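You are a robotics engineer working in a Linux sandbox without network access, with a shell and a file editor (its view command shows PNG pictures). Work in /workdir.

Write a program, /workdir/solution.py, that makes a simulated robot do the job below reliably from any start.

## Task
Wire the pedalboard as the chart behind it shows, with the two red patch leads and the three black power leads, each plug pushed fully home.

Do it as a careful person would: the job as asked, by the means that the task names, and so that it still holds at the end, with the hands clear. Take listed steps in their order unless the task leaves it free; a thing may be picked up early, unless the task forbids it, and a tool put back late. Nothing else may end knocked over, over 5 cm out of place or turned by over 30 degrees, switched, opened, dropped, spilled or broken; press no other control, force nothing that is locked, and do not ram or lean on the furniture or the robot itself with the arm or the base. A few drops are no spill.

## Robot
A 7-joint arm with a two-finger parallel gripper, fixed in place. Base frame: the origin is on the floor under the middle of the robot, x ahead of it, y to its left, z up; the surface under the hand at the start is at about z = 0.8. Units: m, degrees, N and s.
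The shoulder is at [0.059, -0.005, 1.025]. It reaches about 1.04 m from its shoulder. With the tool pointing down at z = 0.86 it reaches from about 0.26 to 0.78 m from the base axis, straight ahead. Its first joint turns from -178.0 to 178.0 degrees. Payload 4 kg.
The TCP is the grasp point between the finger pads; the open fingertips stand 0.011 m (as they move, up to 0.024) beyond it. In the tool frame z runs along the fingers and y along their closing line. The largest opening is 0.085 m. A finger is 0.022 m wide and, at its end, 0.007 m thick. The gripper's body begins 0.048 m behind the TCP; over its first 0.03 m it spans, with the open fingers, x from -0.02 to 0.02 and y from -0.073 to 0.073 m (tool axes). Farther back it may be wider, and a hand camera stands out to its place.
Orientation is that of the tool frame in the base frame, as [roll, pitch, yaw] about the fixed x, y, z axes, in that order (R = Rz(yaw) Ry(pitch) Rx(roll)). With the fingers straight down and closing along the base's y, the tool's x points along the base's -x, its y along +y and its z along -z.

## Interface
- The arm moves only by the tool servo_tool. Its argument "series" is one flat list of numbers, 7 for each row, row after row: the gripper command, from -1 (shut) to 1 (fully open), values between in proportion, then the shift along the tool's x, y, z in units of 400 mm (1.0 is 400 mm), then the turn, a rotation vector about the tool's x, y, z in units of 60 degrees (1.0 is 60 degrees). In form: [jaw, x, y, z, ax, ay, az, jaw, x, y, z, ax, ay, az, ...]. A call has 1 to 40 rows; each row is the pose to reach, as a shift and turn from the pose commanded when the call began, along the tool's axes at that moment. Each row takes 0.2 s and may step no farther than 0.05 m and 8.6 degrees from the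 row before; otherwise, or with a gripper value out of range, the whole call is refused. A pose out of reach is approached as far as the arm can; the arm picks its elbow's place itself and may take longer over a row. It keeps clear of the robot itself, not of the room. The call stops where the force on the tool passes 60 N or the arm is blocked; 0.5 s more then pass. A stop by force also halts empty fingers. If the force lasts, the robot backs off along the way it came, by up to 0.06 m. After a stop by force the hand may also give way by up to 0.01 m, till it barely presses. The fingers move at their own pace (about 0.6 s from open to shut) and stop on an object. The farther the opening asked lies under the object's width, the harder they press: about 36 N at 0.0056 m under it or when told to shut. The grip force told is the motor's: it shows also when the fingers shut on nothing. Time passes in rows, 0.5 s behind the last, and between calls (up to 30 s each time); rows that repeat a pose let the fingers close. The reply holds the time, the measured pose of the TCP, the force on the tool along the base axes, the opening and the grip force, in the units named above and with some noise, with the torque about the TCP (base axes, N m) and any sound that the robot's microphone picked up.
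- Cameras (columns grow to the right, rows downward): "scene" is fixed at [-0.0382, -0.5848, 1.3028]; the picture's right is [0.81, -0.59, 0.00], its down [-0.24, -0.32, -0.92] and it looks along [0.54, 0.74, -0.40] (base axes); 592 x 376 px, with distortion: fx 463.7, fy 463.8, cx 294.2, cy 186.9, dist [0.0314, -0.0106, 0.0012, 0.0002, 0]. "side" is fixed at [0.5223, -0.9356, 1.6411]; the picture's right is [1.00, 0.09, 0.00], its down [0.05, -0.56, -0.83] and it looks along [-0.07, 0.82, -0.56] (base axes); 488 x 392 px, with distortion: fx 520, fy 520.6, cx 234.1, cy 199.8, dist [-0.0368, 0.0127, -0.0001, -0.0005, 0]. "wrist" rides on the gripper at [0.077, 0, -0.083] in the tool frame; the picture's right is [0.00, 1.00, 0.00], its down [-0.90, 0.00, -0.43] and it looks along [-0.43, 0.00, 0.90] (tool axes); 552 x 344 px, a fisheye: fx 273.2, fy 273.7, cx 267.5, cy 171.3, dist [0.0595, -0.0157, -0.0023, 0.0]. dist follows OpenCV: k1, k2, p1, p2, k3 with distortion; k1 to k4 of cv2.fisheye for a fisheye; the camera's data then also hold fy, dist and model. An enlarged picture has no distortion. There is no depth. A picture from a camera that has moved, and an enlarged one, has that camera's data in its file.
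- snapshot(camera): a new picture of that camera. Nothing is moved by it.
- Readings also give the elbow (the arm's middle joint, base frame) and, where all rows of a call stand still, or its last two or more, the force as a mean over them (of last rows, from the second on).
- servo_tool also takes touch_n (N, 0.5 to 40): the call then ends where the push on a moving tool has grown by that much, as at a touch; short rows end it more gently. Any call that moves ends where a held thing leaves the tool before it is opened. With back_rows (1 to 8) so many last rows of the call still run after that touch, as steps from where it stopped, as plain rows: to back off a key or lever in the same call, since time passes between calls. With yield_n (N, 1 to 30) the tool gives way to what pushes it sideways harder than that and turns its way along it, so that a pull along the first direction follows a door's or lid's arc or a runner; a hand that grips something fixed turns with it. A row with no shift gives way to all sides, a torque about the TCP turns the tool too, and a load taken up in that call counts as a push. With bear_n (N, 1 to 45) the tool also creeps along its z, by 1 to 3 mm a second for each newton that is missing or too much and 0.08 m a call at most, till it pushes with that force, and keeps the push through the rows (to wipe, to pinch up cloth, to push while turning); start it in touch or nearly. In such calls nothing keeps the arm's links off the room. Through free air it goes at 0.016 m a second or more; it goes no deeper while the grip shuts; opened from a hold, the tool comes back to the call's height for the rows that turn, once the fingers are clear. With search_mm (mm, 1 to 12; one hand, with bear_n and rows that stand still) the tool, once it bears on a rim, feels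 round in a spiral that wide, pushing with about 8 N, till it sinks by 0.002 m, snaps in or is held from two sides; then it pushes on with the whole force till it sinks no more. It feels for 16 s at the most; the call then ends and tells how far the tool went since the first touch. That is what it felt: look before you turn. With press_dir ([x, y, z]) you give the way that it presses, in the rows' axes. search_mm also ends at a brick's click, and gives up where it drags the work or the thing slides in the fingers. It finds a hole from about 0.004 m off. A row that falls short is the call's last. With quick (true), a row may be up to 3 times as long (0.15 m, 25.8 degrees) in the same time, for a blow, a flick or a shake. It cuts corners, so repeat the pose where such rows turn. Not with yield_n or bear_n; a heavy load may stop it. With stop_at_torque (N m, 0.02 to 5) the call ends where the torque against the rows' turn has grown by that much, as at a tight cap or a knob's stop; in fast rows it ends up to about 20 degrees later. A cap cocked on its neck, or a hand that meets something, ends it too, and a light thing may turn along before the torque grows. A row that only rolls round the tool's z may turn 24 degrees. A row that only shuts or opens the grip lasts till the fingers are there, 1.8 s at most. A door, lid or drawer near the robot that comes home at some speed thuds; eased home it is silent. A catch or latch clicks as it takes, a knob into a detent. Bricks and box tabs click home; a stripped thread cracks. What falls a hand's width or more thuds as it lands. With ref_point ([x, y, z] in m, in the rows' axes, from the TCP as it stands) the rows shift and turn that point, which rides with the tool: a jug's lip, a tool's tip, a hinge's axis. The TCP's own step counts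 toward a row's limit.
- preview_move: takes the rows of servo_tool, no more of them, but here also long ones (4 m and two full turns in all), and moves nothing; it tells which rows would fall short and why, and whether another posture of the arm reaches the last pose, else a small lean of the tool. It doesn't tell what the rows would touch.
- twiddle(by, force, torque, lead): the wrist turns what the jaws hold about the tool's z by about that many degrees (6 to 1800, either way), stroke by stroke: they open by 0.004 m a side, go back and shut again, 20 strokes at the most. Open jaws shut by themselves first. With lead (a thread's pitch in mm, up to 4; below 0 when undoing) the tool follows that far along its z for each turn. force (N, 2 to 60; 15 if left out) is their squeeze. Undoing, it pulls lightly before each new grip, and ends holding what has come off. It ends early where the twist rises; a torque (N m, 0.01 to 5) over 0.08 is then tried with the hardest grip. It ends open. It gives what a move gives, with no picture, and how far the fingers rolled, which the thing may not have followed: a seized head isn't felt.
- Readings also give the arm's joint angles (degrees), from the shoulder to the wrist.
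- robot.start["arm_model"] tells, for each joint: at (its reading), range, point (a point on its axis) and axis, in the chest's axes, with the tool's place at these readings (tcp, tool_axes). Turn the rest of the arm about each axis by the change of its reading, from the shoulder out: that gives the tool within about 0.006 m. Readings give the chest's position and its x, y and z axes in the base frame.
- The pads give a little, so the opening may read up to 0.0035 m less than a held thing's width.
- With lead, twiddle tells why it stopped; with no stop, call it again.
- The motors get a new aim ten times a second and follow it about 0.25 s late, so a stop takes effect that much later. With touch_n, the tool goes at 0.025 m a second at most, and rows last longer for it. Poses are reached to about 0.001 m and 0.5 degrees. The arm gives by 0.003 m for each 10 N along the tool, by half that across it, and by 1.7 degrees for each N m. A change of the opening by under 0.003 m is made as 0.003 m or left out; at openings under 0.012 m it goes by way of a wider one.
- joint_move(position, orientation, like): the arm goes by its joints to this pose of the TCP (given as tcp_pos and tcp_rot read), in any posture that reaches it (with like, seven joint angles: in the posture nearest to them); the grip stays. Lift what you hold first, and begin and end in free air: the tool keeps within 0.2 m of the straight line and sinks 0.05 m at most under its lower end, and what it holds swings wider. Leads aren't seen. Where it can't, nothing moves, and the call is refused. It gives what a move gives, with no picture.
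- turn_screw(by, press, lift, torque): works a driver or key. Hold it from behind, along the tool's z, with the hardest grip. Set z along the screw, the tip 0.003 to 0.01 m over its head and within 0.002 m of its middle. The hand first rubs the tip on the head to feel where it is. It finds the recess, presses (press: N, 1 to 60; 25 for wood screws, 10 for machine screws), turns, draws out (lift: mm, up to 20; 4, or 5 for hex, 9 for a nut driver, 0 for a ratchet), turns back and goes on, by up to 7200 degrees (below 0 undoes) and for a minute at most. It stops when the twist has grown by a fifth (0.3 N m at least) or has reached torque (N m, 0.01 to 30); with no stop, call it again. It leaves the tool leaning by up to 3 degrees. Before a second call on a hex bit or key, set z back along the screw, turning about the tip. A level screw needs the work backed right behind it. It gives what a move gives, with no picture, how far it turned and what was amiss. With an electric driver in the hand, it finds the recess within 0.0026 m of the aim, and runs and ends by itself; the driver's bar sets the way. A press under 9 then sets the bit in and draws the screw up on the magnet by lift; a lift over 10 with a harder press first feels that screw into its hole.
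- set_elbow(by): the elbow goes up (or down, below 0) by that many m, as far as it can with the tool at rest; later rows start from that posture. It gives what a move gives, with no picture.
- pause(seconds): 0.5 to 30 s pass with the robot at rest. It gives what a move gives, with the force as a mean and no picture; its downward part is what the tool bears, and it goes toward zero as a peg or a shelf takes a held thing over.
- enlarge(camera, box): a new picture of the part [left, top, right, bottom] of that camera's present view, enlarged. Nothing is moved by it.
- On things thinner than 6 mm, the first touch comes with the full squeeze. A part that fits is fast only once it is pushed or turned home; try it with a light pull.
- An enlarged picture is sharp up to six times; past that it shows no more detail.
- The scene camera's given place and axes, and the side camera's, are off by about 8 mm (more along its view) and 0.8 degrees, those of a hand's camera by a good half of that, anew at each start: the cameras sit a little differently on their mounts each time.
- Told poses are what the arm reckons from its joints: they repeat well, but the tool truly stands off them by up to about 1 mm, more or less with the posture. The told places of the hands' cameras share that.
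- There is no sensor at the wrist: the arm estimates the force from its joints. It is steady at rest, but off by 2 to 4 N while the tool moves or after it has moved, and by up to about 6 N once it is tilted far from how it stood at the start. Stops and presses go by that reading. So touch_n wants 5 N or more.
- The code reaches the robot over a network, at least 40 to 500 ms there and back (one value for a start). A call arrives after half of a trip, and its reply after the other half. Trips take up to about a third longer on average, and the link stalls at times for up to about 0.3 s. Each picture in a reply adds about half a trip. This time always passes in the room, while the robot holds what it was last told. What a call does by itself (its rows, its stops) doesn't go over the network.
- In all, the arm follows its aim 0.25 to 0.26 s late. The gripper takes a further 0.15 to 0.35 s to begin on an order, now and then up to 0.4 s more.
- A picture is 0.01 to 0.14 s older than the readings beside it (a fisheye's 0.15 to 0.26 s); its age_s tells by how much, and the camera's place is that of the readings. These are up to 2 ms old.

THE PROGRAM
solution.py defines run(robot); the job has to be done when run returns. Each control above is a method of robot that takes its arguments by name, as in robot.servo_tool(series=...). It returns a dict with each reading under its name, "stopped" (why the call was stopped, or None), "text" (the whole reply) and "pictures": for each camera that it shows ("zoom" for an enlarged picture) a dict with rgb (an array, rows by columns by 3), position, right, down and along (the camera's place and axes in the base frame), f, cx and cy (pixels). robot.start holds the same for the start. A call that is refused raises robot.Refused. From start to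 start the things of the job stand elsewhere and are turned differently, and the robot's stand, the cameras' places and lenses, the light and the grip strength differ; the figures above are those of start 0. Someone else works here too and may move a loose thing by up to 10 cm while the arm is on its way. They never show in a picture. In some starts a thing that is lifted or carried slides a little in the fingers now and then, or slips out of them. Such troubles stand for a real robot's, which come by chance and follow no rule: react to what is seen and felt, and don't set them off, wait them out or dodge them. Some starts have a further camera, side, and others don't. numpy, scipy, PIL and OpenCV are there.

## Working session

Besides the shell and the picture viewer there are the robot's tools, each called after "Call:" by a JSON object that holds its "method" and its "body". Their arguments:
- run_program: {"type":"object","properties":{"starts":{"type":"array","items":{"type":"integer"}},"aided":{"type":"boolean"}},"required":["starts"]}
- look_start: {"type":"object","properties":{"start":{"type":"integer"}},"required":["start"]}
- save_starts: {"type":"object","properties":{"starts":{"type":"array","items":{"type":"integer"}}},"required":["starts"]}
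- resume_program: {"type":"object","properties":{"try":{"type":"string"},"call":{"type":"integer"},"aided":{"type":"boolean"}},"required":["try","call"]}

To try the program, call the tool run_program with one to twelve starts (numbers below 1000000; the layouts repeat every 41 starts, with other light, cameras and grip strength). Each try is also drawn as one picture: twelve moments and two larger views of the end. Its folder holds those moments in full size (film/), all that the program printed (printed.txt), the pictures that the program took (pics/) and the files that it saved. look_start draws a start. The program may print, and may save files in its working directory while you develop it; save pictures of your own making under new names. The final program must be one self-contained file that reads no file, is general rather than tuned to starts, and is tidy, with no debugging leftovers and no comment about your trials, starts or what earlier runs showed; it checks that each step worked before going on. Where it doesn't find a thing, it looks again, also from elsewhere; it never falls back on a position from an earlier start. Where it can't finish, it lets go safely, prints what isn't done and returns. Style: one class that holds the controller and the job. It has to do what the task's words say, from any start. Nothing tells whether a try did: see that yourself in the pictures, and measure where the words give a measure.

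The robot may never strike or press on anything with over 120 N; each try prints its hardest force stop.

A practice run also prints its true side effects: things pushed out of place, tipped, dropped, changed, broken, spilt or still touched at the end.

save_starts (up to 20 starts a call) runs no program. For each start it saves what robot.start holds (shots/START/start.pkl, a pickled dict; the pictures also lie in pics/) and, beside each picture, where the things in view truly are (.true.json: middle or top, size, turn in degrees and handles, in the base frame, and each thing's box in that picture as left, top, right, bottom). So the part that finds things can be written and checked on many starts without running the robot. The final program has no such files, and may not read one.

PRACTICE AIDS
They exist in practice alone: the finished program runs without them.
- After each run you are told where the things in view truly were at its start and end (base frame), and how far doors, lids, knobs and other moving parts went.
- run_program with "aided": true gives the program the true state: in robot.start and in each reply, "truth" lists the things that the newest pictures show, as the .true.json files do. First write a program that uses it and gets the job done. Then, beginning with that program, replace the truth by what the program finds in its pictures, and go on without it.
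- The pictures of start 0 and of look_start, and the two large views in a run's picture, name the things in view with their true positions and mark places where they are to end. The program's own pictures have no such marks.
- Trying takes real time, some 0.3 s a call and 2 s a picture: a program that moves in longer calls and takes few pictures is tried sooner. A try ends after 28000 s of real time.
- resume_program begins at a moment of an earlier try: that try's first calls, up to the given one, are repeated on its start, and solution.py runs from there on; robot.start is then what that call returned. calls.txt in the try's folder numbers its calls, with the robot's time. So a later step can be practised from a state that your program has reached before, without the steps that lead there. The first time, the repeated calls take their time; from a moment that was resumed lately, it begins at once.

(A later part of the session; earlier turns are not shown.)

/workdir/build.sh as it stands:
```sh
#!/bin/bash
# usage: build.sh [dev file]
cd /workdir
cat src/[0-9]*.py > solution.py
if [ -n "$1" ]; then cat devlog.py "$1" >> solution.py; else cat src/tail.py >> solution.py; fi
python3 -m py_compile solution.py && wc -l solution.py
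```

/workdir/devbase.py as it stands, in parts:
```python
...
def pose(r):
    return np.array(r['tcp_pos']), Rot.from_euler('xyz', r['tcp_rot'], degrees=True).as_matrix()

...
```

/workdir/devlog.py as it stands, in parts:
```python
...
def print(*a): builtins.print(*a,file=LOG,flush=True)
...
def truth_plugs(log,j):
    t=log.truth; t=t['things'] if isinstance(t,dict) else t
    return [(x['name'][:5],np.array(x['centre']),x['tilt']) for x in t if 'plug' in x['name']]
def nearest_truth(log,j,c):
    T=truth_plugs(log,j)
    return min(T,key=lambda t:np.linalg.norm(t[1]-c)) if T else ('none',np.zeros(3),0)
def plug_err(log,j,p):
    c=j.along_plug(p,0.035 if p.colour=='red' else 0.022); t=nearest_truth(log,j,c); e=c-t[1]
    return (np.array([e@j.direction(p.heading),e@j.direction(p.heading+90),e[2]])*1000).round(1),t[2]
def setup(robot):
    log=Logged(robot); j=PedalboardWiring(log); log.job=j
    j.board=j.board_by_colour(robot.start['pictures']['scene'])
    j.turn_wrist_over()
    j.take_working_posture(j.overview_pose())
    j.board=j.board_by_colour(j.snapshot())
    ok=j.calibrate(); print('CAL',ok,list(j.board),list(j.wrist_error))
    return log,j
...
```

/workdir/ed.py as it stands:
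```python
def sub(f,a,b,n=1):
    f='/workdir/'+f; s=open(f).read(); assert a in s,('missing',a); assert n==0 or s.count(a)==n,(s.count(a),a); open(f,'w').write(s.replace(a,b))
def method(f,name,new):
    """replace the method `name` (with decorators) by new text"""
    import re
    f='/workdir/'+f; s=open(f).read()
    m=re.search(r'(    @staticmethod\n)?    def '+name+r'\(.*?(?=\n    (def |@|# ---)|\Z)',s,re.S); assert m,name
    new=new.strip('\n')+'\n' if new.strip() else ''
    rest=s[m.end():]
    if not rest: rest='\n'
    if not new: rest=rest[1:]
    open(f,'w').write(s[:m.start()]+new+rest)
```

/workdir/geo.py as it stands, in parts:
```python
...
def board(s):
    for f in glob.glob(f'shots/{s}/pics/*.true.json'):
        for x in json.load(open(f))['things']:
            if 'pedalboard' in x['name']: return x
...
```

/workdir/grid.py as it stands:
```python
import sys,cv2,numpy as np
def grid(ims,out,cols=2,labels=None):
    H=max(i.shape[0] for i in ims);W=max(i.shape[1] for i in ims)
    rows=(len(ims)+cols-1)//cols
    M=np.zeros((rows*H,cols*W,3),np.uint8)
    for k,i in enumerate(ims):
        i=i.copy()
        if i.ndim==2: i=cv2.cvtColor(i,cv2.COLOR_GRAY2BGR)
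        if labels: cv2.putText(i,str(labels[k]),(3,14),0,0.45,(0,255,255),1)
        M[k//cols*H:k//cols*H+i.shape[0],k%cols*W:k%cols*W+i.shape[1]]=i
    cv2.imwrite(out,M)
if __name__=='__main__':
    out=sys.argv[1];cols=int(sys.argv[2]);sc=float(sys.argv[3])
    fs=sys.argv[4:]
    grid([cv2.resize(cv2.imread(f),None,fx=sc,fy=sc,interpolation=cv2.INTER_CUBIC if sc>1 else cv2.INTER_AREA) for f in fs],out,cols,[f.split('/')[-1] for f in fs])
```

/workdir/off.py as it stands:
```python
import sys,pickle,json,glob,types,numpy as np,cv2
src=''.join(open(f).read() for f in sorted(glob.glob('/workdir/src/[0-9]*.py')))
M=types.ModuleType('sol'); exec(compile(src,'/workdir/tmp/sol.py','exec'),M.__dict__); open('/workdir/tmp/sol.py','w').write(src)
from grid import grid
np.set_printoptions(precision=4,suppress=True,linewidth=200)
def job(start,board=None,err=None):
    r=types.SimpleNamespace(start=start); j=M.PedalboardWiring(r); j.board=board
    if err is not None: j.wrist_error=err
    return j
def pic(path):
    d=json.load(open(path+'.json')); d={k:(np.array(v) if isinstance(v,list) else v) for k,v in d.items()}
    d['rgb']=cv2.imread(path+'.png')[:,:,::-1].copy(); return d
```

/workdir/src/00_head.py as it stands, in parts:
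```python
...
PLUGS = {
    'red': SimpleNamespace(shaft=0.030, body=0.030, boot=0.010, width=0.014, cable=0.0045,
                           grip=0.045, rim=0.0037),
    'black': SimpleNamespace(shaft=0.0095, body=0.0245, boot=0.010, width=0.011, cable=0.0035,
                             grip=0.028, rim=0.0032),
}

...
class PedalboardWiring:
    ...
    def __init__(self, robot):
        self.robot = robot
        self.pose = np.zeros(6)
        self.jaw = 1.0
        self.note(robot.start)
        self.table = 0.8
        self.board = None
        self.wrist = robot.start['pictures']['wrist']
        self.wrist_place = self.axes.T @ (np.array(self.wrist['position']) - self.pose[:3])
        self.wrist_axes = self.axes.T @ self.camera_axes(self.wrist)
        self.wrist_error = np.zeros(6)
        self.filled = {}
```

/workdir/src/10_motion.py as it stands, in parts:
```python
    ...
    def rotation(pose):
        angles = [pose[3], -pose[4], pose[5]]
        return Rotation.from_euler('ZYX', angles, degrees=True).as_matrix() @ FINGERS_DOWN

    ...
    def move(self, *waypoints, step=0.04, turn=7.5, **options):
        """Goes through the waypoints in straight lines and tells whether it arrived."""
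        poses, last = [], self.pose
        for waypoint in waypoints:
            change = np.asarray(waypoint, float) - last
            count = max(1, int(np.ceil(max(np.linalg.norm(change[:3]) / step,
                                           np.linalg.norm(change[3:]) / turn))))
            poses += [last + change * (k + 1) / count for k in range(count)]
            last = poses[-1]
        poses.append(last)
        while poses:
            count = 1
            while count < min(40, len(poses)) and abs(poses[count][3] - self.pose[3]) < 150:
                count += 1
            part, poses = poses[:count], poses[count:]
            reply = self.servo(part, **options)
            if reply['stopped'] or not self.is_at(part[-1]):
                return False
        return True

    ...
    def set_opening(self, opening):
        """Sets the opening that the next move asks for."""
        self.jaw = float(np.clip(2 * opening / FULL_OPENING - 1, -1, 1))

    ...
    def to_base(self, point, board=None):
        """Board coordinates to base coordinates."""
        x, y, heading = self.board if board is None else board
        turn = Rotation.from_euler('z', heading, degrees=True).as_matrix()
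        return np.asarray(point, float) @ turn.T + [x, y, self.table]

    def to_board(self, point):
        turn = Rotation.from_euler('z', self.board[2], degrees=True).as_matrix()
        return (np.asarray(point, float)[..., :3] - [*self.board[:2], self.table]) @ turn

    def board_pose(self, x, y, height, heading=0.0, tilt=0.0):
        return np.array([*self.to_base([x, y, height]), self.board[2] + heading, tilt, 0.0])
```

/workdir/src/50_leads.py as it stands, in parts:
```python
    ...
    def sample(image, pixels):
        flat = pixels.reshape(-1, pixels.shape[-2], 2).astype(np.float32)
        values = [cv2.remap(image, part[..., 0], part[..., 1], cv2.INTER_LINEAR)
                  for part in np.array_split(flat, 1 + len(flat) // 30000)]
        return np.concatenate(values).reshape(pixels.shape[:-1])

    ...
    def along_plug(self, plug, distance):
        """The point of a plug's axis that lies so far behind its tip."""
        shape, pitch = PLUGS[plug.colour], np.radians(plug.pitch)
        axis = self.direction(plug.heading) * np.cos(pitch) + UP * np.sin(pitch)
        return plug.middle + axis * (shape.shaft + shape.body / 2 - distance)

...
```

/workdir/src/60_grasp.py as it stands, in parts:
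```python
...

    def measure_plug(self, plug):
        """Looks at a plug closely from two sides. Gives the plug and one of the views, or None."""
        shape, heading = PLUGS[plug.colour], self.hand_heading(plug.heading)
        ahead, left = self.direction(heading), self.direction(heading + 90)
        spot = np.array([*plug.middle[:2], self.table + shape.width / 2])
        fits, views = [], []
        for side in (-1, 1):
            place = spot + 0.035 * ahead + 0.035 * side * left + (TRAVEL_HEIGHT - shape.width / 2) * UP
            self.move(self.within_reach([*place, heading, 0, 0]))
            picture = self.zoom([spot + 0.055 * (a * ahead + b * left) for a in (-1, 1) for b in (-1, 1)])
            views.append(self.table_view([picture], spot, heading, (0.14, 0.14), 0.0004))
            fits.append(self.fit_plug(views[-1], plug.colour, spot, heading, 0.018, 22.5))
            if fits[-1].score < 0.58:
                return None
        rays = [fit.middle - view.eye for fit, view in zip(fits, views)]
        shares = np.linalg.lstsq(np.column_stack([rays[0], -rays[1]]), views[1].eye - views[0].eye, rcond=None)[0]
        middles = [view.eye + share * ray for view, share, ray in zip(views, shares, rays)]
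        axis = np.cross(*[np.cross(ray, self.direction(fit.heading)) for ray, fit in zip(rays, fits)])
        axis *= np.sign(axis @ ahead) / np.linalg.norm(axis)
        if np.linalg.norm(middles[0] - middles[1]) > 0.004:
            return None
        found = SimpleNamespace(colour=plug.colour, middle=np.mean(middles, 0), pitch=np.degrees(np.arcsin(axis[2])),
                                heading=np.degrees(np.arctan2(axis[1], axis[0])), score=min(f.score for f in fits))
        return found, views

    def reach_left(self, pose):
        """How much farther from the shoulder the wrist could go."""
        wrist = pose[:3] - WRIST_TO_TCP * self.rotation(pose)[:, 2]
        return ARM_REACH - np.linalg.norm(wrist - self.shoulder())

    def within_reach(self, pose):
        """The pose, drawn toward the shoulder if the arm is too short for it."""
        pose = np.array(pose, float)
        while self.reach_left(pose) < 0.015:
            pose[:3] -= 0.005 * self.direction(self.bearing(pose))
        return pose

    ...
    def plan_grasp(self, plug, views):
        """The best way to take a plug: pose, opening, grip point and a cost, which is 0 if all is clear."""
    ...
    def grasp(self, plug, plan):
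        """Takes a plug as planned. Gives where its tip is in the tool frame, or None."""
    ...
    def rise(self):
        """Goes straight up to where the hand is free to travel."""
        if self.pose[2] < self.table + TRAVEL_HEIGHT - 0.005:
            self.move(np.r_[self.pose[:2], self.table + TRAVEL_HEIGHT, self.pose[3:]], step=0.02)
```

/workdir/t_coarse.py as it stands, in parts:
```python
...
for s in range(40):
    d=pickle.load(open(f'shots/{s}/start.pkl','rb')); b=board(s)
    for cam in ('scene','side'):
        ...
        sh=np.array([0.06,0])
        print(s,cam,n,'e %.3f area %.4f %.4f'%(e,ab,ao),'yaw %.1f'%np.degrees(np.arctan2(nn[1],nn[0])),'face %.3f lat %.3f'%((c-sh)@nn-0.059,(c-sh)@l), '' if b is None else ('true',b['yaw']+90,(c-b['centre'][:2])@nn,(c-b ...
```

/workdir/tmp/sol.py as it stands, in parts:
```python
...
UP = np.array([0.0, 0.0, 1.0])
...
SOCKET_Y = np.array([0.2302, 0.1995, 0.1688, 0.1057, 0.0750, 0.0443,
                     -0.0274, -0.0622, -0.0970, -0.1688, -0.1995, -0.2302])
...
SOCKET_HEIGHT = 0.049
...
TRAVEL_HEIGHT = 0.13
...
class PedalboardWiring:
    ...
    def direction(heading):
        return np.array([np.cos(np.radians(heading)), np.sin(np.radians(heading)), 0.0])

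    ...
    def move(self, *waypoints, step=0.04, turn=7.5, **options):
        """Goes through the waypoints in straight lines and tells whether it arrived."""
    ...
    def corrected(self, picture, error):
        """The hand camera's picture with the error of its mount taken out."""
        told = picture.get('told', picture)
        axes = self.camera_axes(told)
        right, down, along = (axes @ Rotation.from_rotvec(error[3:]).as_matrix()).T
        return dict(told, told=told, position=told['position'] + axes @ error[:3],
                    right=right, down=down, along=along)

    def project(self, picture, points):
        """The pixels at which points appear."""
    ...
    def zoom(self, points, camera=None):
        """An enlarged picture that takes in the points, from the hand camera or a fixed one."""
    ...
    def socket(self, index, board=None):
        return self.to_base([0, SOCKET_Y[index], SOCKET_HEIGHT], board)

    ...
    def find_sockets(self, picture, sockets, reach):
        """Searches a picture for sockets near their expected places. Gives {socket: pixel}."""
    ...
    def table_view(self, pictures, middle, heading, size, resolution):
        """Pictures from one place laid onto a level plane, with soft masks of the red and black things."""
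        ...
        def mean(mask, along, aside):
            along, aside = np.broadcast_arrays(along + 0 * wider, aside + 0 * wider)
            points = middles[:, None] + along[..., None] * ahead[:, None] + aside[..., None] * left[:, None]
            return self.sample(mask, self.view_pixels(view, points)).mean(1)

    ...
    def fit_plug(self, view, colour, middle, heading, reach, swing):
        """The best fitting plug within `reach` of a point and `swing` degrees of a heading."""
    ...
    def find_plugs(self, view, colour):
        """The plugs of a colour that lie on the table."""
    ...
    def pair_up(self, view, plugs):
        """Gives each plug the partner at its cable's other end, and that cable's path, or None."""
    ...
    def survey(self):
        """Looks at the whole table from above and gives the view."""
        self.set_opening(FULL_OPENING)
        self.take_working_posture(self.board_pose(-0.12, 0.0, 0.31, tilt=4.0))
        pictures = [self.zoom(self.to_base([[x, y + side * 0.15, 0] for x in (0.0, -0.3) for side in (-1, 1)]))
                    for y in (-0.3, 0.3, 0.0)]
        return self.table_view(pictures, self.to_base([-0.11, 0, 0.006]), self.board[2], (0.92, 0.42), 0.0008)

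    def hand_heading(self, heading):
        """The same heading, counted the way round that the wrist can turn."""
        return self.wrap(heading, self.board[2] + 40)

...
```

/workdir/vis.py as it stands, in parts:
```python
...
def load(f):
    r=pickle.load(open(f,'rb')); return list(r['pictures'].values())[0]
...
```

View /workdir/tmp/a.png

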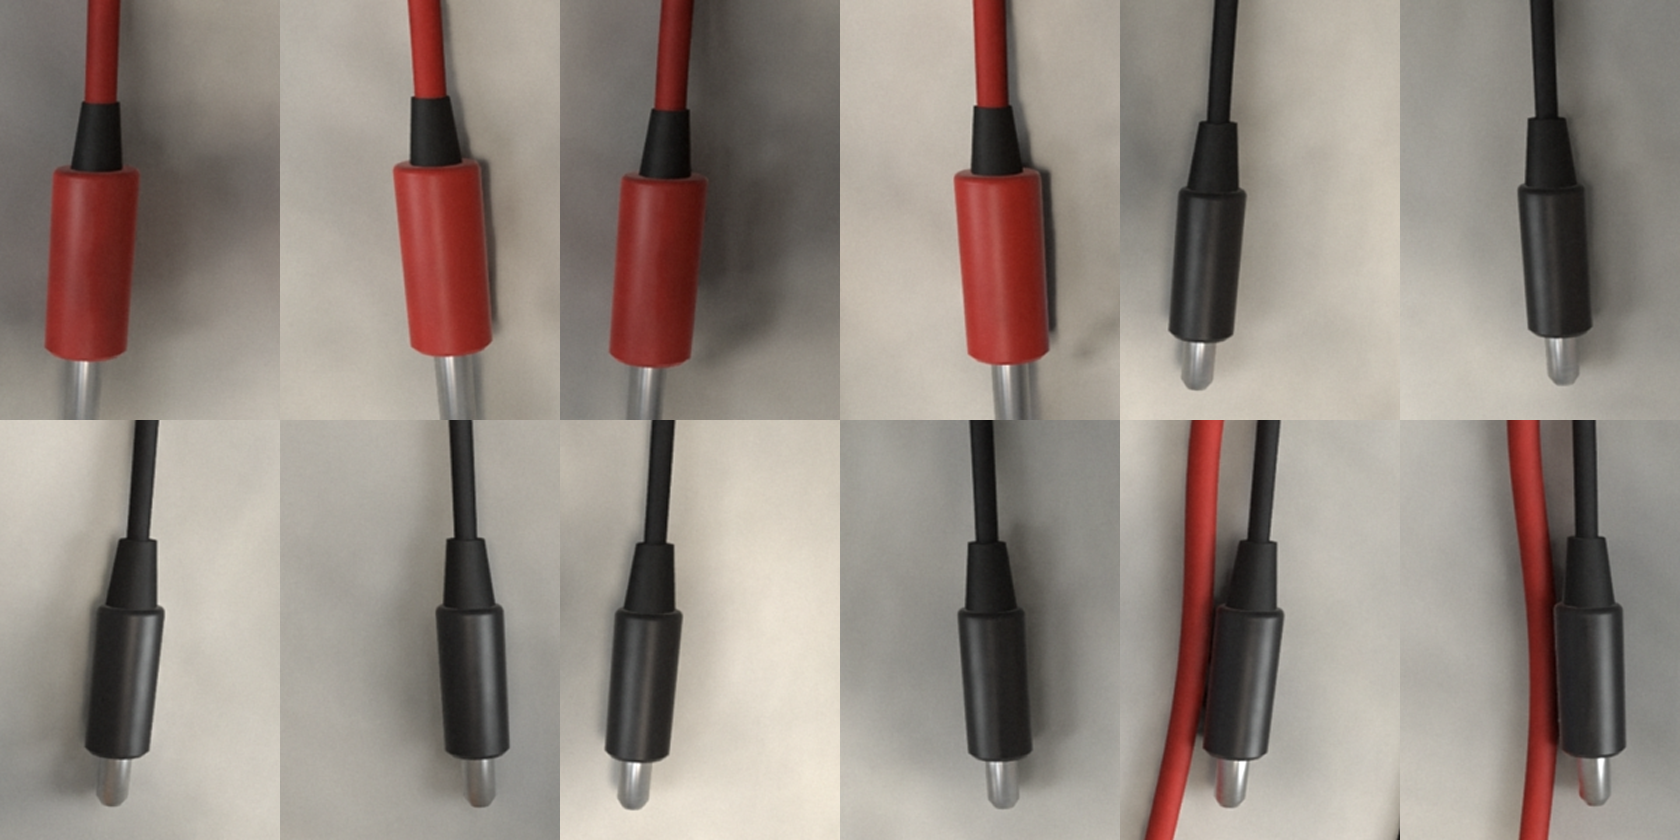

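```bash
cd /workdir; python3 - <<'E'
from ed import *
sub('src/00_head.py','''    'red': SimpleNamespace(shaft=0.030, body=0.030, boot=0.010, width=0.014, cable=0.0045,
                           grip=0.045, rim=0.0037),
    'black': SimpleNamespace(shaft=0.0095, body=0.0245, boot=0.010, width=0.011, cable=0.0035,
                             grip=0.028, rim=0.0032),
''','''    'red': SimpleNamespace(shaft=0.030, body=0.030, boot=0.010, grip=0.045, width=0.014,
                           boot_widths=(0.0084, 0.0060), cable=0.005, rim=0.0037),
    'black': SimpleNamespace(shaft=0.0095, body=0.0245, boot=0.010, grip=0.028, width=0.011,
                             boot_widths=(0.0084, 0.0060), cable=0.0036, rim=0.0032),
''')
s=open('src/50_leads.py').read()
s+='''    def plug_outline(self, plug, eye):
        """Points of a plug's outline as seen from behind and above: their places, outward ways and parts."""
        shape = PLUGS[plug.colour]
        tip = self.along_plug(plug, 0)
        axis = tip - self.along_plug(plug, 1)
        side = np.cross(plug.middle - eye, axis)
        side /= np.linalg.norm(side)
        top = np.cross(side, axis)
        top *= np.sign(top @ (eye - plug.middle))
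        radius, back = shape.width / 2, shape.shaft + shape.body
        outline = []
        for sign in (-1, 1):
            for distance in np.linspace(shape.shaft + 0.002, back - 0.002, 12):
                outline.append((tip - distance * axis + sign * radius * side, sign * side, 'flank'))
            for share in np.linspace(0.5, 0.85, 5):
                width = np.interp(share, (0, 1), shape.boot_widths)
                outline.append((tip - (back + share * shape.boot) * axis + sign * width / 2 * side,
                                sign * side, 'boot'))
        for angle in np.radians(np.linspace(-40, 40, 9)):
            rim = (radius - 0.0003) * (np.sin(angle) * side + np.cos(angle) * top)
            outline.append((tip - (shape.shaft + 0.0003) * axis + rim, axis, 'front'))
        return [np.array(column) for column in zip(*outline)]

    def find_edges(self, picture, plug, reach):
        """Where a plug's outline lies in a picture: pixels, their outward ways per metre, and which are clear."""
        points, outward, parts = self.plug_outline(plug, picture['position'])
        pixels = self.project(picture, points)
        ways = (self.project(picture, points + 0.001 * outward) - pixels) / 0.001
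        red, green, _ = cv2.split(cv2.GaussianBlur(picture['rgb'].astype(np.float32), (0, 0), 1.0))
        offsets = np.arange(-reach, reach, 0.00005)
        probes = pixels[:, None] + offsets[:, None] * ways[:, None]
        profiles = self.sample(-np.sqrt(red / np.percentile(red, 80)), probes)
        if plug.colour == 'red':
            profiles[parts != 'boot'] = self.sample((red - green) / (red + green + 40), probes)[parts != 'boot']
        drops = profiles[:, :-10] - profiles[:, 10:]
        peaks = drops.max(1, keepdims=True)
        near = np.abs(np.arange(drops.shape[1]) - drops.argmax(1)[:, None]) < 8
        weights = np.maximum(drops - 0.6 * peaks, 0) * near + 1e-9
        found = weights @ offsets[5:-5] / weights.sum(1)
        return pixels + found[:, None] * ways, ways, peaks[:, 0] > 0.1, parts

    @staticmethod
    def shifted(plug, change):
        """A plug moved by x, y, z, heading and pitch."""
        return SimpleNamespace(colour=plug.colour, middle=plug.middle + change[:3],
                               heading=plug.heading + change[3], pitch=plug.pitch + change[4])

    def fit_outline(self, pictures, plug):
        """Fits a plug's place in space to its edges in the pictures."""
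        for reach in (0.0025, 0.0012):
            edges = [self.find_edges(picture, plug, reach) for picture in pictures]

            def misfits(change):
                trial, parts = self.shifted(plug, change), [change / [0.01, 0.01, 0.01, 10, 10]]
                for picture, (pixels, ways, clear, _) in zip(pictures, edges):
                    misses = self.project(picture, self.plug_outline(trial, picture['position'])[0]) - pixels
                    parts.append(((misses * ways).sum(1) / (ways * ways).sum(1))[clear] / 0.0001)
                return np.concatenate(parts)

            fit = least_squares(misfits, np.zeros(5), loss='soft_l1', x_scale=[0.001, 0.001, 0.001, 1, 1])
            plug = self.shifted(plug, fit.x)
        plug.support = np.sum(np.abs(fit.fun[5:]) < 2.5) / sum(len(edge[0]) for edge in edges)
        return plug

'''
open('src/50_leads.py','w').write(s)
E
cat > t_edge.py <<'E'
from off import *
import re
for run,s in(('014',7),('014',26)):
    L=open(f'runs/{run}_start{s}/log.txt').read()
    m=re.search(r'CAL True (.*)',L).group(1); b,e=eval('['+m.replace('] [','],[')+']')
    st=pickle.load(open(f'shots/{s}/start.pkl','rb')); j=job(st,np.array(b),np.array(e))
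    T=[np.array(x['centre']) for x in json.load(open(f'shots/{s}/pics/000_scene.true.json'))['things'] if 'plug' in x['name']]
    fs=sorted(glob.glob(f'runs/{run}_start{s}/pics/*zoom.png'))[12:]
    import __main__; 
    D=pickle.load(open(f'runs/{run}_start{s}/close.pkl','rb'))
    for i,(q,views) in enumerate(D[:10]):
        ps=[j.corrected(pic(f[:-4]),j.wrist_error) for f in fs[2*i:2*i+2]]
        q.pitch=0; r=j.fit_outline(ps,q)
        c=j.along_plug(r,0.035 if r.colour=='red' else 0.022); e=min((c-t for t in T),key=np.linalg.norm)
        ed=j.find_edges(ps[0],r,0.001); pts=j.plug_outline(r,ps[0]['position'])[0]; m=((ed[0]-j.project(ps[0],pts))*ed[1]).sum(1)/(ed[1]**2).sum(1)*1000
        print(s,r.colour,'err %.1f %.1f'%(e@j.direction(r.heading)*1000,e@j.direction(r.heading+90)*1000),'z %.1f pitch %.1f sup %.2f'%((r.middle[2]-0.8-M.PLUGS[r.colour].width/2)*1000,r.pitch,r.support),{k:round(float(np.median(m[ed[3]==k])),2) for k in('flank','boot','front')})
E
python3 t_edge.py
```

```text
7 red err 1.9 0.4 z -5.2 pitch -0.7 sup 0.79 {'flank': -0.13, 'boot': -0.03, 'front': -0.22}
7 red err 0.7 1.7 z -0.4 pitch -2.2 sup 0.63 {'flank': -0.27, 'boot': -0.18, 'front': -0.05}
7 red err 2.4 -0.5 z -2.4 pitch -1.0 sup 0.69 {'flank': -0.2, 'boot': -0.07, 'front': -0.33}
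7 red err 3.5 0.2 z -3.2 pitch -1.1 sup 0.79 {'flank': -0.18, 'boot': -0.08, 'front': -0.04}
7 black err 3.0 -0.6 z -3.1 pitch -0.9 sup 0.85 {'flank': -0.15, 'boot': -0.13, 'front': 0.03}
7 black err 0.6 0.7 z -3.2 pitch -0.9 sup 0.71 {'flank': -0.19, 'boot': -0.16, 'front': 0.13}
7 black err 2.5 -0.3 z -2.3 pitch -1.3 sup 0.71 {'flank': -0.18, 'boot': -0.15, 'front': -0.1}
7 black err 0.9 0.8 z -2.9 pitch -0.6 sup 0.71 {'flank': -0.18, 'boot': -0.16, 'front': 0.16}
7 black err 1.9 -0.8 z -1.4 pitch 5.9 sup 0.51 {'flank': 0.07, 'boot': -0.17, 'front': 0.08}
7 black err 2.6 -0.7 z -2.5 pitch -1.0 sup 0.58 {'flank': -0.11, 'boot': -0.01, 'front': 0.33}
26 red err 1.0 1.4 z -3.5 pitch -1.1 sup 0.73 {'flank': -0.22, 'boot': -0.03, 'front': -0.06}
26 red err 0.2 1.8 z -1.0 pitch -1.3 sup 0.60 {'flank': -0.31, 'boot': -0.19, 'front': 0.24}
26 red err 2.2 -0.2 z -2.5 pitch -1.0 sup 0.72 {'flank': -0.18, 'boot': -0.11, 'front': 0.07}
26 red err 2.0 0.7 z -3.2 pitch -1.5 sup 0.70 {'flank': -0.25, 'boot': -0.09, 'front': 0.08}
26 black err 2.1 1.8 z -3.1 pitch -0.7 sup 0.66 {'flank': 0.02, 'boot': -0.11, 'front': 0.4}
26 black err 1.5 1.9 z -3.8 pitch -0.1 sup 0.86 {'flank': -0.04, 'boot': -0.03, 'front': 0.17}
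26 black err 2.2 0.4 z -3.5 pitch -1.0 sup 0.81 {'flank': -0.14, 'boot': -0.11, 'front': 0.22}
26 black err 1.4 1.6 z -2.2 pitch -0.1 sup 0.64 {'flank': -0.07, 'boot': -0.06, 'front': 0.28}
26 black err 1.4 0.5 z -2.2 pitch -1.4 sup 0.84 {'flank': -0.16, 'boot': -0.14, 'front': 0.05}
26 black err 0.9 2.0 z 1.4 pitch 0.4 sup 0.64 {'flank': 0.11, 'boot': -0.21, 'front': 0.33}
```

```bash
cd /workdir; cat > d3.py <<'E'
def run(robot):
    log,j=setup(robot)
    v=j.survey(); P=j.find_plugs(v,'black')
    for p in P[:2]:
      h=j.hand_heading(p.heading); ahead,left=j.direction(h),j.direction(h+90); spot=p.middle.copy()
      for side in (-1,1,-1,1):
        j.move(np.r_[(spot+0.035*ahead+0.035*side*left)[:2],0.93,h,0,0])
        for k in range(4):
            if k==3: j.robot.pause(seconds=2)
            pic=j.zoom([spot + 0.055 * (a * ahead + b * left) for a in (-1, 1) for b in (-1, 1)])
            r=j.fit_outline([pic],j.fit_plug(j.table_view([pic],spot,h,(0.14,0.14),0.0004),'black',spot,h,0.01,15))
            ray=r.middle-pic['position']; m=pic['position']+ray*(0.8055-pic['position'][2])/ray[2]
            print('RES',side,k,pic['age_s'],'cam',(pic['position']-spot)@left*1000,np.round(pic['along'],4),'plug %.2f %.2f'%((m-spot)@ahead*1000,(m-spot)@left*1000))
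E
./build.sh d3.py
```

```text
914 solution.py
```

Call:
{"method": "run_program", "body": {"starts": [26]}}

```text
start 26: the program ran to its end; ended at 86 s after 74 calls; force stops 0; side effects: none; picture: runs/015_start26/film.png
truly, at the start (base frame, m): red patch lead middle [0.307, 0.477, 0.803]; patch plug middle [0.344, 0.364, 0.807], turned 129.0 degrees; patch plug middle [0.385, 0.387, 0.807], turned -161.0 degrees; red patch lead middle [0.508, 0.124, 0.804]; patch plug middle [0.461, 0.234, 0.807], turned 11.0 degrees; patch plug middle [0.508, 0.244, 0.807], turned 11.0 degrees; black power lead middle [0.189, 0.434, 0.802]; power plug middle [0.246, 0.338, 0.805], turned -148.0 degrees; power plug middle [0.281, 0.371, 0.805], turned 138.0 degrees; black power lead middle [0.424, 0.18, 0.802]; power plug middle [0.366, 0.245, 0.805], turned -134.0 degrees; power plug middle [0.394, 0.284, 0.805], turned 85.0 degrees; black power lead middle [0.569, 0.063, 0.803]; power plug middle [0.471, 0.114, 0.808], turned 54.0 degrees; power plug middle [0.494, 0.146, 0.806], turned -131.0 degrees; pedalboard middle [0.522, 0.415, 0.845], turned -44.0 degrees
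truly, at the end (base frame, m): red patch lead middle [0.307, 0.477, 0.803]; patch plug middle [0.344, 0.364, 0.807], turned 129.0 degrees; patch plug middle [0.385, 0.387, 0.807], turned -161.0 degrees; red patch lead middle [0.508, 0.124, 0.804]; patch plug middle [0.461, 0.234, 0.807], turned 11.0 degrees; patch plug middle [0.508, 0.244, 0.807], turned 11.0 degrees; black power lead middle [0.189, 0.434, 0.802]; power plug middle [0.246, 0.338, 0.805], turned -148.0 degrees; power plug middle [0.281, 0.371, 0.805], turned 138.0 degrees; black power lead middle [0.424, 0.18, 0.802]; power plug middle [0.366, 0.245, 0.805], turned -134.0 degrees; power plug middle [0.394, 0.284, 0.805], turned 85.0 degrees; black power lead middle [0.569, 0.063, 0.803]; power plug middle [0.471, 0.114, 0.808], turned 54.0 degrees; power plug middle [0.494, 0.146, 0.806], turned -131.0 degrees; pedalboard middle [0.522, 0.415, 0.845], turned -44.0 degrees
```

```bash
cd /workdir; grep -h "RES" runs/015*/log.txt | sed -E 's/([0-9]\.[0-9]{4})[0-9]+/\1/g'
```

```text
RES -1 0 0.242 cam -30.6006 [-0.3482  0.2543 -0.9022] plug 2.34 1.40
RES -1 1 0.242 cam -30.5104 [-0.3491  0.2553 -0.9016] plug 2.54 1.62
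RES -1 2 0.223 cam -30.5912 [-0.3493  0.2555 -0.9015] plug 2.83 1.49
RES -1 3 0.238 cam -30.5905 [-0.3493  0.2554 -0.9015] plug 2.85 1.54
RES 1 0 0.229 cam 39.0610 [-0.3494  0.252  -0.9024] plug 2.57 2.10
RES 1 1 0.22 cam 39.0679 [-0.3501  0.2517 -0.9023] plug 2.52 2.08
RES 1 2 0.244 cam 39.0674 [-0.35    0.2517 -0.9023] plug 2.45 1.91
RES 1 3 0.229 cam 39.0654 [-0.3498  0.2518 -0.9024] plug 2.48 1.95
RES -1 0 0.221 cam -30.9162 [-0.3531  0.2512 -0.9013] plug 2.85 1.34
RES -1 1 0.241 cam -30.6616 [-0.3527  0.251  -0.9015] plug 2.81 1.75
RES -1 2 0.232 cam -30.6639 [-0.3526  0.2512 -0.9015] plug 2.99 1.71
RES -1 3 0.237 cam -30.6634 [-0.3527  0.2512 -0.9014] plug 2.91 1.69
RES 1 0 0.222 cam 39.4694 [-0.3479  0.2547 -0.9023] plug 2.59 2.25
RES 1 1 0.243 cam 39.3137 [-0.3483  0.2542 -0.9023] plug 2.40 2.23
RES 1 2 0.234 cam 39.2553 [-0.3484  0.2543 -0.9022] plug 2.36 2.24
RES 1 3 0.249 cam 39.2541 [-0.3482  0.2543 -0.9023] plug 2.36 2.26
RES -1 0 0.236 cam -31.7882 [-0.3509  0.2432 -0.9043] plug 2.40 1.66
RES -1 1 0.244 cam -31.6292 [-0.3505  0.2435 -0.9044] plug 2.38 1.71
RES -1 2 0.235 cam -31.6306 [-0.3503  0.2435 -0.9044] plug 2.49 1.68
RES -1 3 0.25 cam -31.6297 [-0.3504  0.2435 -0.9044] plug 2.54 1.70
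RES 1 0 0.228 cam 38.9995 [-0.3549  0.2429 -0.9029] plug 2.54 2.45
RES 1 1 0.229 cam 38.7852 [-0.3554  0.2424 -0.9028] plug 2.46 2.30
RES 1 2 0.233 cam 38.7038 [-0.3554  0.2424 -0.9028] plug 2.50 2.32
RES 1 3 0.228 cam 38.7028 [-0.3552  0.2423 -0.9029] plug 2.50 2.31
RES -1 0 0.229 cam -30.8269 [-0.3525  0.2459 -0.9029] plug 2.44 1.96
RES -1 1 0.24 cam -30.9145 [-0.3519  0.2462 -0.9031] plug 2.65 1.77
RES -1 2 0.231 cam -30.9144 [-0.3519  0.2462 -0.9031] plug 2.59 1.85
RES -1 3 0.226 cam -30.9128 [-0.3521  0.2461 -0.903 ] plug 2.58 1.83
RES 1 0 0.227 cam 39.3148 [-0.3517  0.2465 -0.9031] plug 2.50 2.46
RES 1 1 0.241 cam 39.1004 [-0.3522  0.246  -0.9031] plug 2.47 2.32
RES 1 2 0.222 cam 39.1002 [-0.3523  0.2461 -0.903 ] plug 2.44 2.38
RES 1 3 0.237 cam 39.1003 [-0.3522  0.246  -0.9031] plug 2.48 2.38
```

```bash
cd /workdir; python3 - <<'E'
from ed import *
sub('src/10_motion.py',"        poses.append(last)\n","        poses += [last] * (1 if options else 4)\n")
method('src/60_grasp.py','measure_plug','''
    def measure_plug(self, plug):
        """Looks at a plug closely from two sides. Gives the plug and the two views, or None."""
        shape, heading = PLUGS[plug.colour], self.hand_heading(plug.heading)
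        ahead, left = self.direction(heading), self.direction(heading + 90)
        spot = np.array([*plug.middle[:2], self.table + shape.width / 2])
        pictures, views, rays = [], [], []
        for side in (-1, 1):
            place = spot + 0.035 * ahead + 0.04 * side * left
            self.move(self.within_reach([*place[:2], self.table + TRAVEL_HEIGHT, heading, 0, 0]))
            pictures.append(self.zoom([spot + 0.055 * (a * ahead + b * left) for a in (-1, 1) for b in (-1, 1)]))
            views.append(self.table_view(pictures[-1:], spot, heading, (0.14, 0.14), 0.0004))
            plug = self.fit_plug(views[-1], plug.colour, spot, heading, 0.018, 22.5)
            if plug.score < 0.58:
                return None
            rays.append(plug.middle - views[-1].eye)
        shares = np.linalg.lstsq(np.column_stack([rays[0], -rays[1]]), views[1].eye - views[0].eye, rcond=None)[0]
        plug.middle = np.mean([view.eye + share * ray for view, share, ray in zip(views, shares, rays)], 0)
        plug = self.fit_outline(pictures, plug)
        if plug.support < 0.35:
            return None
        plug.raw = (plug.middle[2] - self.table - shape.width / 2, plug.pitch)
        if abs(plug.pitch) < 3:
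            plug.pitch = 0.0
        resting = self.table + shape.width / 2 + shape.body / 2 * np.sin(np.radians(abs(plug.pitch)))
        if plug.middle[2] < resting + 0.002:
            ray = plug.middle - (views[0].eye + views[1].eye) / 2
            plug.middle = plug.middle + ray * (resting - plug.middle[2]) / ray[2]
        return plug, views
''')
E
cat >> devlog.py <<'E'
def inhand(log,j,colour):
    t=nearest_truth(log,j,j.pose[:3]-0.02*UP); c=j.axes.T@(t[1]-j.pose[:3])
    return 'inhand true centre %s tilt %s'%((c*1000).round(1),t[2])
def allplugs(log,j,name):
    return [(j.to_board(t[1]).round(3).tolist(),t[2]) for t in truth_plugs(log,j) if t[0]==name]
def scene(j,name):
    p=j.zoom(j.to_base([[x,y,z] for x in(0,-0.25) for y in(-0.38,0.38) for z in(0,0.2)]),'scene'); cv2.imwrite(name+'.png',p['rgb'][:,:,::-1])
E
cat > d4.py <<'E'
def run(robot):
    log,j=setup(robot)
    v=j.survey(); P=j.find_plugs(v,'black'); j.pair_up(v,P)
    p=sorted(P,key=lambda p:j.to_board(p.middle)[1])[:2]
    side=lambda p:(p.partner.middle-p.middle)@j.direction(p.heading+90)
    p=[q for q in p if side(q)<0][0]
    j.set_opening(0.021); j.move(j.within_reach([*p.middle[:2],1.0,j.hand_heading(p.heading),0,0]))
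    q,views=j.measure_plug(p); pl=j.plan_grasp(q,views); print('PLUG',q,pl,plug_err(log,j,q))
    tip=j.grasp(q,pl); print('TIP',tip)
    j.zoom(j.pose[:3]+np.array([[-0.035,0,0.02],[0.035,0,0.02]])@j.axes.T); print(inhand(log,j,'black'))
    def rep(n):
        scene(j,n); print('PL',n,allplugs(log,j,'power'))
    j.rise(); rep('s0')
    j.move(j.board_pose(-0.13,-0.2,0.3,heading=j.pose[3]-j.board[2])); rep('s1')
    j.move(j.board_pose(-0.13,-0.28,0.36,tilt=0)); rep('s2')
    j.move(j.board_pose(-0.08,-0.3,0.28)); rep('s3')
    j.move(j.board_pose(-0.07,-0.22,0.18)); rep('s4')
    j.move(j.board_pose(-0.05,SOCKET_Y[8],0.11)); rep('s5')
    def sp(depth,dy=0,dz=0):
        p=j.board_pose(depth,SOCKET_Y[8]+dy,SOCKET_HEIGHT+dz); p[:3]-=j.rotation(p)@tip; return p
    j.move(sp(-0.012)); rep('s6')
    pic=j.zoom(j.pose[:3]+np.array([[-0.05,0,0.02],[0.035,0,0.02]])@j.axes.T); print(inhand(log,j,'black'))
    f=j.find_sockets(pic,[8],0.006); print('RING',f,j.project(pic,j.socket(8)),pic['f'])
    for dep in np.arange(-0.004,0.024,0.001):
        j.move(sp(dep),step=0.001,touch_n=30); print('DEP %.4f'%dep,j.to_board(j.pose[:3]+j.axes@tip)-[0,SOCKET_Y[8],SOCKET_HEIGHT],np.dot(j.reading['force'],j.direction(j.board[2])))
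        if 'heard' in j.reading or np.dot(j.reading['force'],j.direction(j.board[2]))<-16: break
    rep('s7')
E
./build.sh d4.py
```

```text
939 solution.py
```

Call:
{"method": "run_program", "body": {"starts": [1], "aided": true}}

```text
start 1: the program ran to its end; ended at 112 s after 67 calls; force stops 0; side effects: power lead a is still touched; picture: runs/016_start1/film.png
truly, at the start (base frame, m): red patch lead middle [0.268, 0.468, 0.803]; patch plug middle [0.321, 0.361, 0.807], turned 138.0 degrees; patch plug middle [0.359, 0.391, 0.807], turned -152.0 degrees; red patch lead middle [0.6, 0.155, 0.803]; patch plug middle [0.495, 0.213, 0.807], turned -148.0 degrees; patch plug middle [0.526, 0.25, 0.807], turned -156.0 degrees; black power lead middle [0.159, 0.457, 0.802]; power plug middle [0.192, 0.35, 0.805], turned -162.0 degrees; power plug middle [0.234, 0.373, 0.805], turned 50.0 degrees; black power lead middle [0.414, 0.184, 0.802]; power plug middle [0.311, 0.227, 0.805], turned -133.0 degrees; power plug middle [0.339, 0.266, 0.805], turned 77.0 degrees; black power lead middle [0.585, 0.056, 0.802]; power plug middle [0.479, 0.09, 0.805], turned -129.0 degrees; power plug middle [0.503, 0.132, 0.805], turned 82.0 degrees
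truly, at the end (base frame, m): red patch lead middle [0.268, 0.468, 0.803]; patch plug middle [0.321, 0.361, 0.807], turned 138.0 degrees; patch plug middle [0.359, 0.391, 0.807], turned -152.0 degrees; red patch lead middle [0.6, 0.155, 0.803]; patch plug middle [0.495, 0.213, 0.807], turned -157.0 degrees; patch plug middle [0.526, 0.25, 0.807], turned -160.0 degrees; black power lead middle [0.159, 0.457, 0.802]; power plug middle [0.192, 0.35, 0.805], turned -162.0 degrees; power plug middle [0.234, 0.373, 0.805], turned 50.0 degrees; black power lead middle [0.415, 0.185, 0.802]; power plug middle [0.311, 0.227, 0.805], turned -148.0 degrees; power plug middle [0.339, 0.266, 0.805], turned 66.0 degrees; black power lead middle [0.462, 0.18, 0.815]; power plug middle [0.566, 0.268, 0.849], turned 135.0 degrees; power plug middle [0.551, 0.14, 0.806], turned 104.0 degrees; pedalboard middle [0.541, 0.387, 0.845], turned -41.0 degrees
```

```bash
cd /workdir; grep -A200 "^PLUG" runs/016*/log.txt | grep -v enlarge | sed -E 's/([0-9]\.[0-9]{4})[0-9]+/\1/g; s/np.float64//g' | cut -c1-250; python3 grid.py tmp/a.png 4 0.7 runs/016_start1/s?.png
```

```text
PLUG namespace(colour='black', middle=array([0.4781, 0.0912, 0.8055]), heading=(149.6991), pitch=0.0, support=(0.7674), raw=((-0.0018), (-0.8171))) namespace(pose=array([  0.4835,   0.088 ,   0.8256, 149.6992,   0.    ,   0.    ]), opening=0.0209, gr
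  #32 t62.1 servo6  b=[-0.2029 -0.1545  0.13  ] rot=[179.9, 0.0, -30.0] F=[1.2, -1.5, 1.0] op=0.0215 q=[ -32   61  -94   98 -120  -90   83]  {'mean force': [1.36, -1.37, 1.16]}
  #33 t67.0 servo21 {'touch_n': 10} b=[-0.2021 -0.155   0.0337] rot=[179.8, 0.0, -30.4] F=[-0.1, -1.0, 2.2] op=0.0215 q=[ -31   68  -86  105 -110  -81   78]  
  #34 t69.6 servo10 {'touch_n': 6} b=[-0.2032 -0.1555  0.0257] rot=[-179.7, 0.0, -30.3] F=[1.0, -1.9, 2.7] op=0.0215 q=[ -31   69  -86  106 -109  -80   77]  
  #35 t71.1 servo2  b=[-0.2036 -0.155   0.0259] rot=[-179.7, -0.1, -30.3] F=[1.0, -1.5, 2.5] op=0.0109 q=[ -31   69  -86  106 -109  -80   77]  {'mean force': [0.97, -1.64, 2.6]}
TIP [-0.028  -0.      0.0204]
inhand true centre [-5.3 -0.8 20.9] tilt 90
  #37 t74.0 servo10  b=[-0.2033 -0.1552  0.1296] rot=[-179.7, 0.0, -30.3] F=[1.0, -1.1, -0.4] op=0.0109 q=[ -32   60  -94   98 -120  -89   83]  {'mean force': [1.02, -1.13, -0.18]}
PL s0 [([-0.2, 0.237, 0.005], 90), ([-0.155, 0.221, 0.005], 90), ([-0.213, 0.066, 0.005], 90), ([-0.165, 0.071, 0.005], 90), ([-0.204, -0.15, 0.109], 90), ([-0.154, -0.14, 0.005], 90)]
  #39 t76.7 servo9  b=[-0.1301 -0.1995  0.2998] rot=[180.0, -0.1, -30.3] F=[-0.3, -1.9, 0.0] op=0.0109 q=[ -16   48  -84   57 -129 -107  106]  {'mean force': [-0.05, -1.9, 0.43]}
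PL s1 [([-0.2, 0.237, 0.005], 90), ([-0.155, 0.221, 0.005], 90), ([-0.213, 0.066, 0.005], 90), ([-0.165, 0.071, 0.005], 90), ([-0.131, -0.194, 0.279], 90), ([-0.144, -0.141, 0.012], 63)]
  #41 t81.3 servo18  b=[-0.1298 -0.2797  0.3602] rot=[180.0, -0.1, -131.2] F=[1.7, -0.4, 0.8] op=0.0109 q=[  -1   46  -41   21 -148 -118   35]  {'mean force': [1.86, -0.49, 0.66]}
PL s2 [([-0.2, 0.237, 0.005], 90), ([-0.155, 0.221, 0.005], 90), ([-0.213, 0.066, 0.005], 90), ([-0.165, 0.071, 0.005], 90), ([-0.124, -0.28, 0.34], 90), ([-0.158, -0.197, 0.018], 37)]
  #43 t83.6 servo7  b=[-0.0804 -0.3008  0.28  ] rot=[179.9, -0.1, -131.7] F=[0.2, -0.5, 0.8] op=0.0109 q=[   0   52  -41   23 -147 -109   32]  {'mean force': [0.46, -0.49, 0.56]}
PL s3 [([-0.2, 0.237, 0.005], 90), ([-0.155, 0.221, 0.005], 90), ([-0.213, 0.066, 0.005], 90), ([-0.165, 0.071, 0.005], 90), ([-0.075, -0.301, 0.26], 90), ([-0.156, -0.211, 0.01], 66)]
  #45 t86.2 servo8  b=[-0.0696 -0.2206  0.1799] rot=[179.9, -0.1, -131.7] F=[0.1, -2.0, -0.3] op=0.0109 q=[  -4   46  -43   60 -150  -84   16]  {'mean force': [0.18, -1.92, -0.68]}
PL s4 [([-0.2, 0.237, 0.005], 90), ([-0.155, 0.221, 0.005], 90), ([-0.213, 0.066, 0.005], 90), ([-0.165, 0.071, 0.005], 90), ([-0.065, -0.22, 0.159], 90), ([-0.138, -0.193, 0.007], 84)]
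  #47 t88.7 servo8  b=[-0.0498 -0.0972  0.1098] rot=[-179.8, 0.2, -131.4] F=[1.0, -1.3, -0.6] op=0.0109 q=[   4   44  -43   78 -149  -69   -1]  {'mean force': [0.93, -0.98, -0.89]}
PL s5 [([-0.2, 0.237, 0.005], 90), ([-0.155, 0.221, 0.005], 90), ([-0.213, 0.066, 0.005], 90), ([-0.165, 0.071, 0.005], 90), ([-0.045, -0.096, 0.089], 91), ([-0.121, -0.171, 0.006], 90)]
  #49 t90.8 servo6  b=[-0.0404 -0.0963  0.069 ] rot=[-179.8, 0.2, -131.4] F=[1.6, -1.3, 0.1] op=0.0109 q=[   6   48  -41   79 -147  -65   -2]  {'mean force': [1.8, -1.26, -0.16]}
PL s6 [([-0.2, 0.237, 0.005], 90), ([-0.155, 0.221, 0.005], 90), ([-0.213, 0.066, 0.005], 90), ([-0.165, 0.071, 0.005], 90), ([-0.036, -0.096, 0.049], 91), ([-0.119, -0.171, 0.006], 90)]
inhand true centre [-4.3  0.3 20. ] tilt 91
RING {8: array([268.3233, 499.7821])} [272.1726 500.7836] 1029.6
  #52 t93.9 servo10 {'touch_n': 30} b=[-0.032  -0.0973  0.0692] rot=[179.9, -0.1, -131.4] F=[0.7, -0.2, -0.2] op=0.0109 q=[   6   49  -41   76 -147  -66   -2]  
DEP -0.0040 [-0.004  -0.0002 -0.0002] 0.3141
  #53 t95.1 servo3 {'touch_n': 30} b=[-0.0303 -0.097   0.0699] rot=[179.9, -0.1, -132.0] F=[0.5, -0.7, -0.4] op=0.0109 q=[   7   49  -41   76 -147  -66   -2]  
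DEP -0.0030 [-0.0024 -0.0002  0.0005] -0.1928
  #54 t96.2 servo2 {'touch_n': 30} b=[-0.0302 -0.097   0.069 ] rot=[179.9, -0.1, -131.5] F=[0.6, -0.7, -0.2] op=0.0109 q=[   6   49  -41   76 -147  -66   -2]  
DEP -0.0020 [-0.0023  0.     -0.0004] -0.1265
  #55 t97.5 servo3 {'touch_n': 30} b=[-0.029  -0.0969  0.0697] rot=[-179.8, 0.2, -131.5] F=[0.9, -0.2, -0.1] op=0.0109 q=[   7   49  -41   76 -147  -66   -2]  
DEP -0.0010 [-0.0009  0.      0.0004] 0.4466
  #56 t98.7 servo3 {'touch_n': 30} b=[-0.028  -0.0971  0.0694] rot=[179.9, -0.1, -131.5] F=[0.9, 0.0, 0.6] op=0.0109 q=[   7   50  -41   76 -147  -67   -2]  
DEP 0.0000 [-0.0001 -0.0001 -0.    ] 0.5964
  #57 t100.0 servo3 {'touch_n': 30} b=[-0.0267 -0.0978  0.0692] rot=[179.9, -0.2, -131.6] F=[1.9, -2.4, 0.3] op=0.0109 q=[   7   50  -41   75 -147  -67   -2]  
DEP 0.0010 [ 0.0012 -0.0008 -0.0003] -0.5380
  #58 t101.2 servo3 {'touch_n': 30} b=[-0.0267 -0.0977  0.0691] rot=[-179.5, 0.2, -131.3] F=[2.8, -3.4, 0.1] op=0.0109 q=[   7   49  -41   76 -147  -66   -2]  
DEP 0.0020 [ 0.0013 -0.0008 -0.0002] -0.6904
  #59 t102.5 servo3 {'touch_n': 30} b=[-0.0258 -0.0978  0.0694] rot=[-180.0, 0.0, -131.6] F=[2.5, -4.9, -0.2] op=0.0109 q=[   7   50  -41   75 -147  -67   -2]  
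DEP 0.0030 [ 0.0022 -0.0008  0.    ] -2.0125
  #60 t103.7 servo3 {'touch_n': 30} b=[-0.0247 -0.0979  0.0694] rot=[180.0, -0.1, -131.7] F=[2.0, -6.9, 0.2] op=0.0109 q=[   7   50  -41   75 -147  -67   -2]  
DEP 0.0040 [ 0.0032 -0.001  -0.    ] -3.8416
  #61 t105.0 servo3 {'touch_n': 30} b=[-0.0239 -0.0978  0.0692] rot=[-179.9, -0.2, -131.7] F=[1.4, -8.1, 0.6] op=0.0109 q=[   7   50  -41   75 -147  -67   -2]  
DEP 0.0050 [ 0.004  -0.0009 -0.0003] -5.1378
  #62 t106.4 servo4 {'touch_n': 30} b=[-0.023  -0.0982  0.0693] rot=[179.7, -0.1, -131.3] F=[0.4, -10.3, 1.0] op=0.0109 q=[   7   50  -41   74 -147  -67   -2]  
DEP 0.0060 [ 0.0049 -0.001  -0.0001] -7.4481
  #63 t107.9 servo4 {'touch_n': 30} b=[-0.0221 -0.0978  0.0695] rot=[-179.8, -0.2, -131.5] F=[-0.5, -12.8, 1.6] op=0.0109 q=[   8   50  -41   74 -147  -68   -2]  
DEP 0.0070 [ 0.0057 -0.0009  0.    ] -9.9166
  #64 t109.3 servo4 {'touch_n': 30} b=[-0.0211 -0.0975  0.0694] rot=[-179.8, -0.2, -132.0] F=[-1.6, -15.4, 2.2] op=0.0109 q=[   8   50  -41   74 -147  -68   -2]  
DEP 0.0080 [ 0.0068 -0.0008 -0.0001] -12.5927
  #65 t110.8 servo4 {'touch_n': 30} b=[-0.0195 -0.0979  0.0693] rot=[179.9, -0.1, -131.5] F=[-0.3, -15.2, 2.1] op=0.0109 q=[   8   51  -41   74 -147  -68   -2]  
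DEP 0.0090 [ 0.0084 -0.0009 -0.0001] -11.5814
  #66 t112.0 servo3 {'touch_n': 30} b=[-0.0182 -0.098   0.0692] rot=[179.9, -0.1, -131.5] F=[-0.2, -15.7, 1.8] op=0.0109 q=[   8   51  -41   73 -147  -68   -2]  {'heard': 'snap'}
DEP 0.0100 [ 0.0097 -0.001  -0.0002] -11.8895
PL s7 [([-0.2, 0.237, 0.005], 90), ([-0.155, 0.221, 0.005], 90), ([-0.213, 0.066, 0.005], 90), ([-0.165, 0.071, 0.005], 90), ([-0.013, -0.097, 0.049], 90), ([-0.119, -0.171, 0.006], 90)]
```

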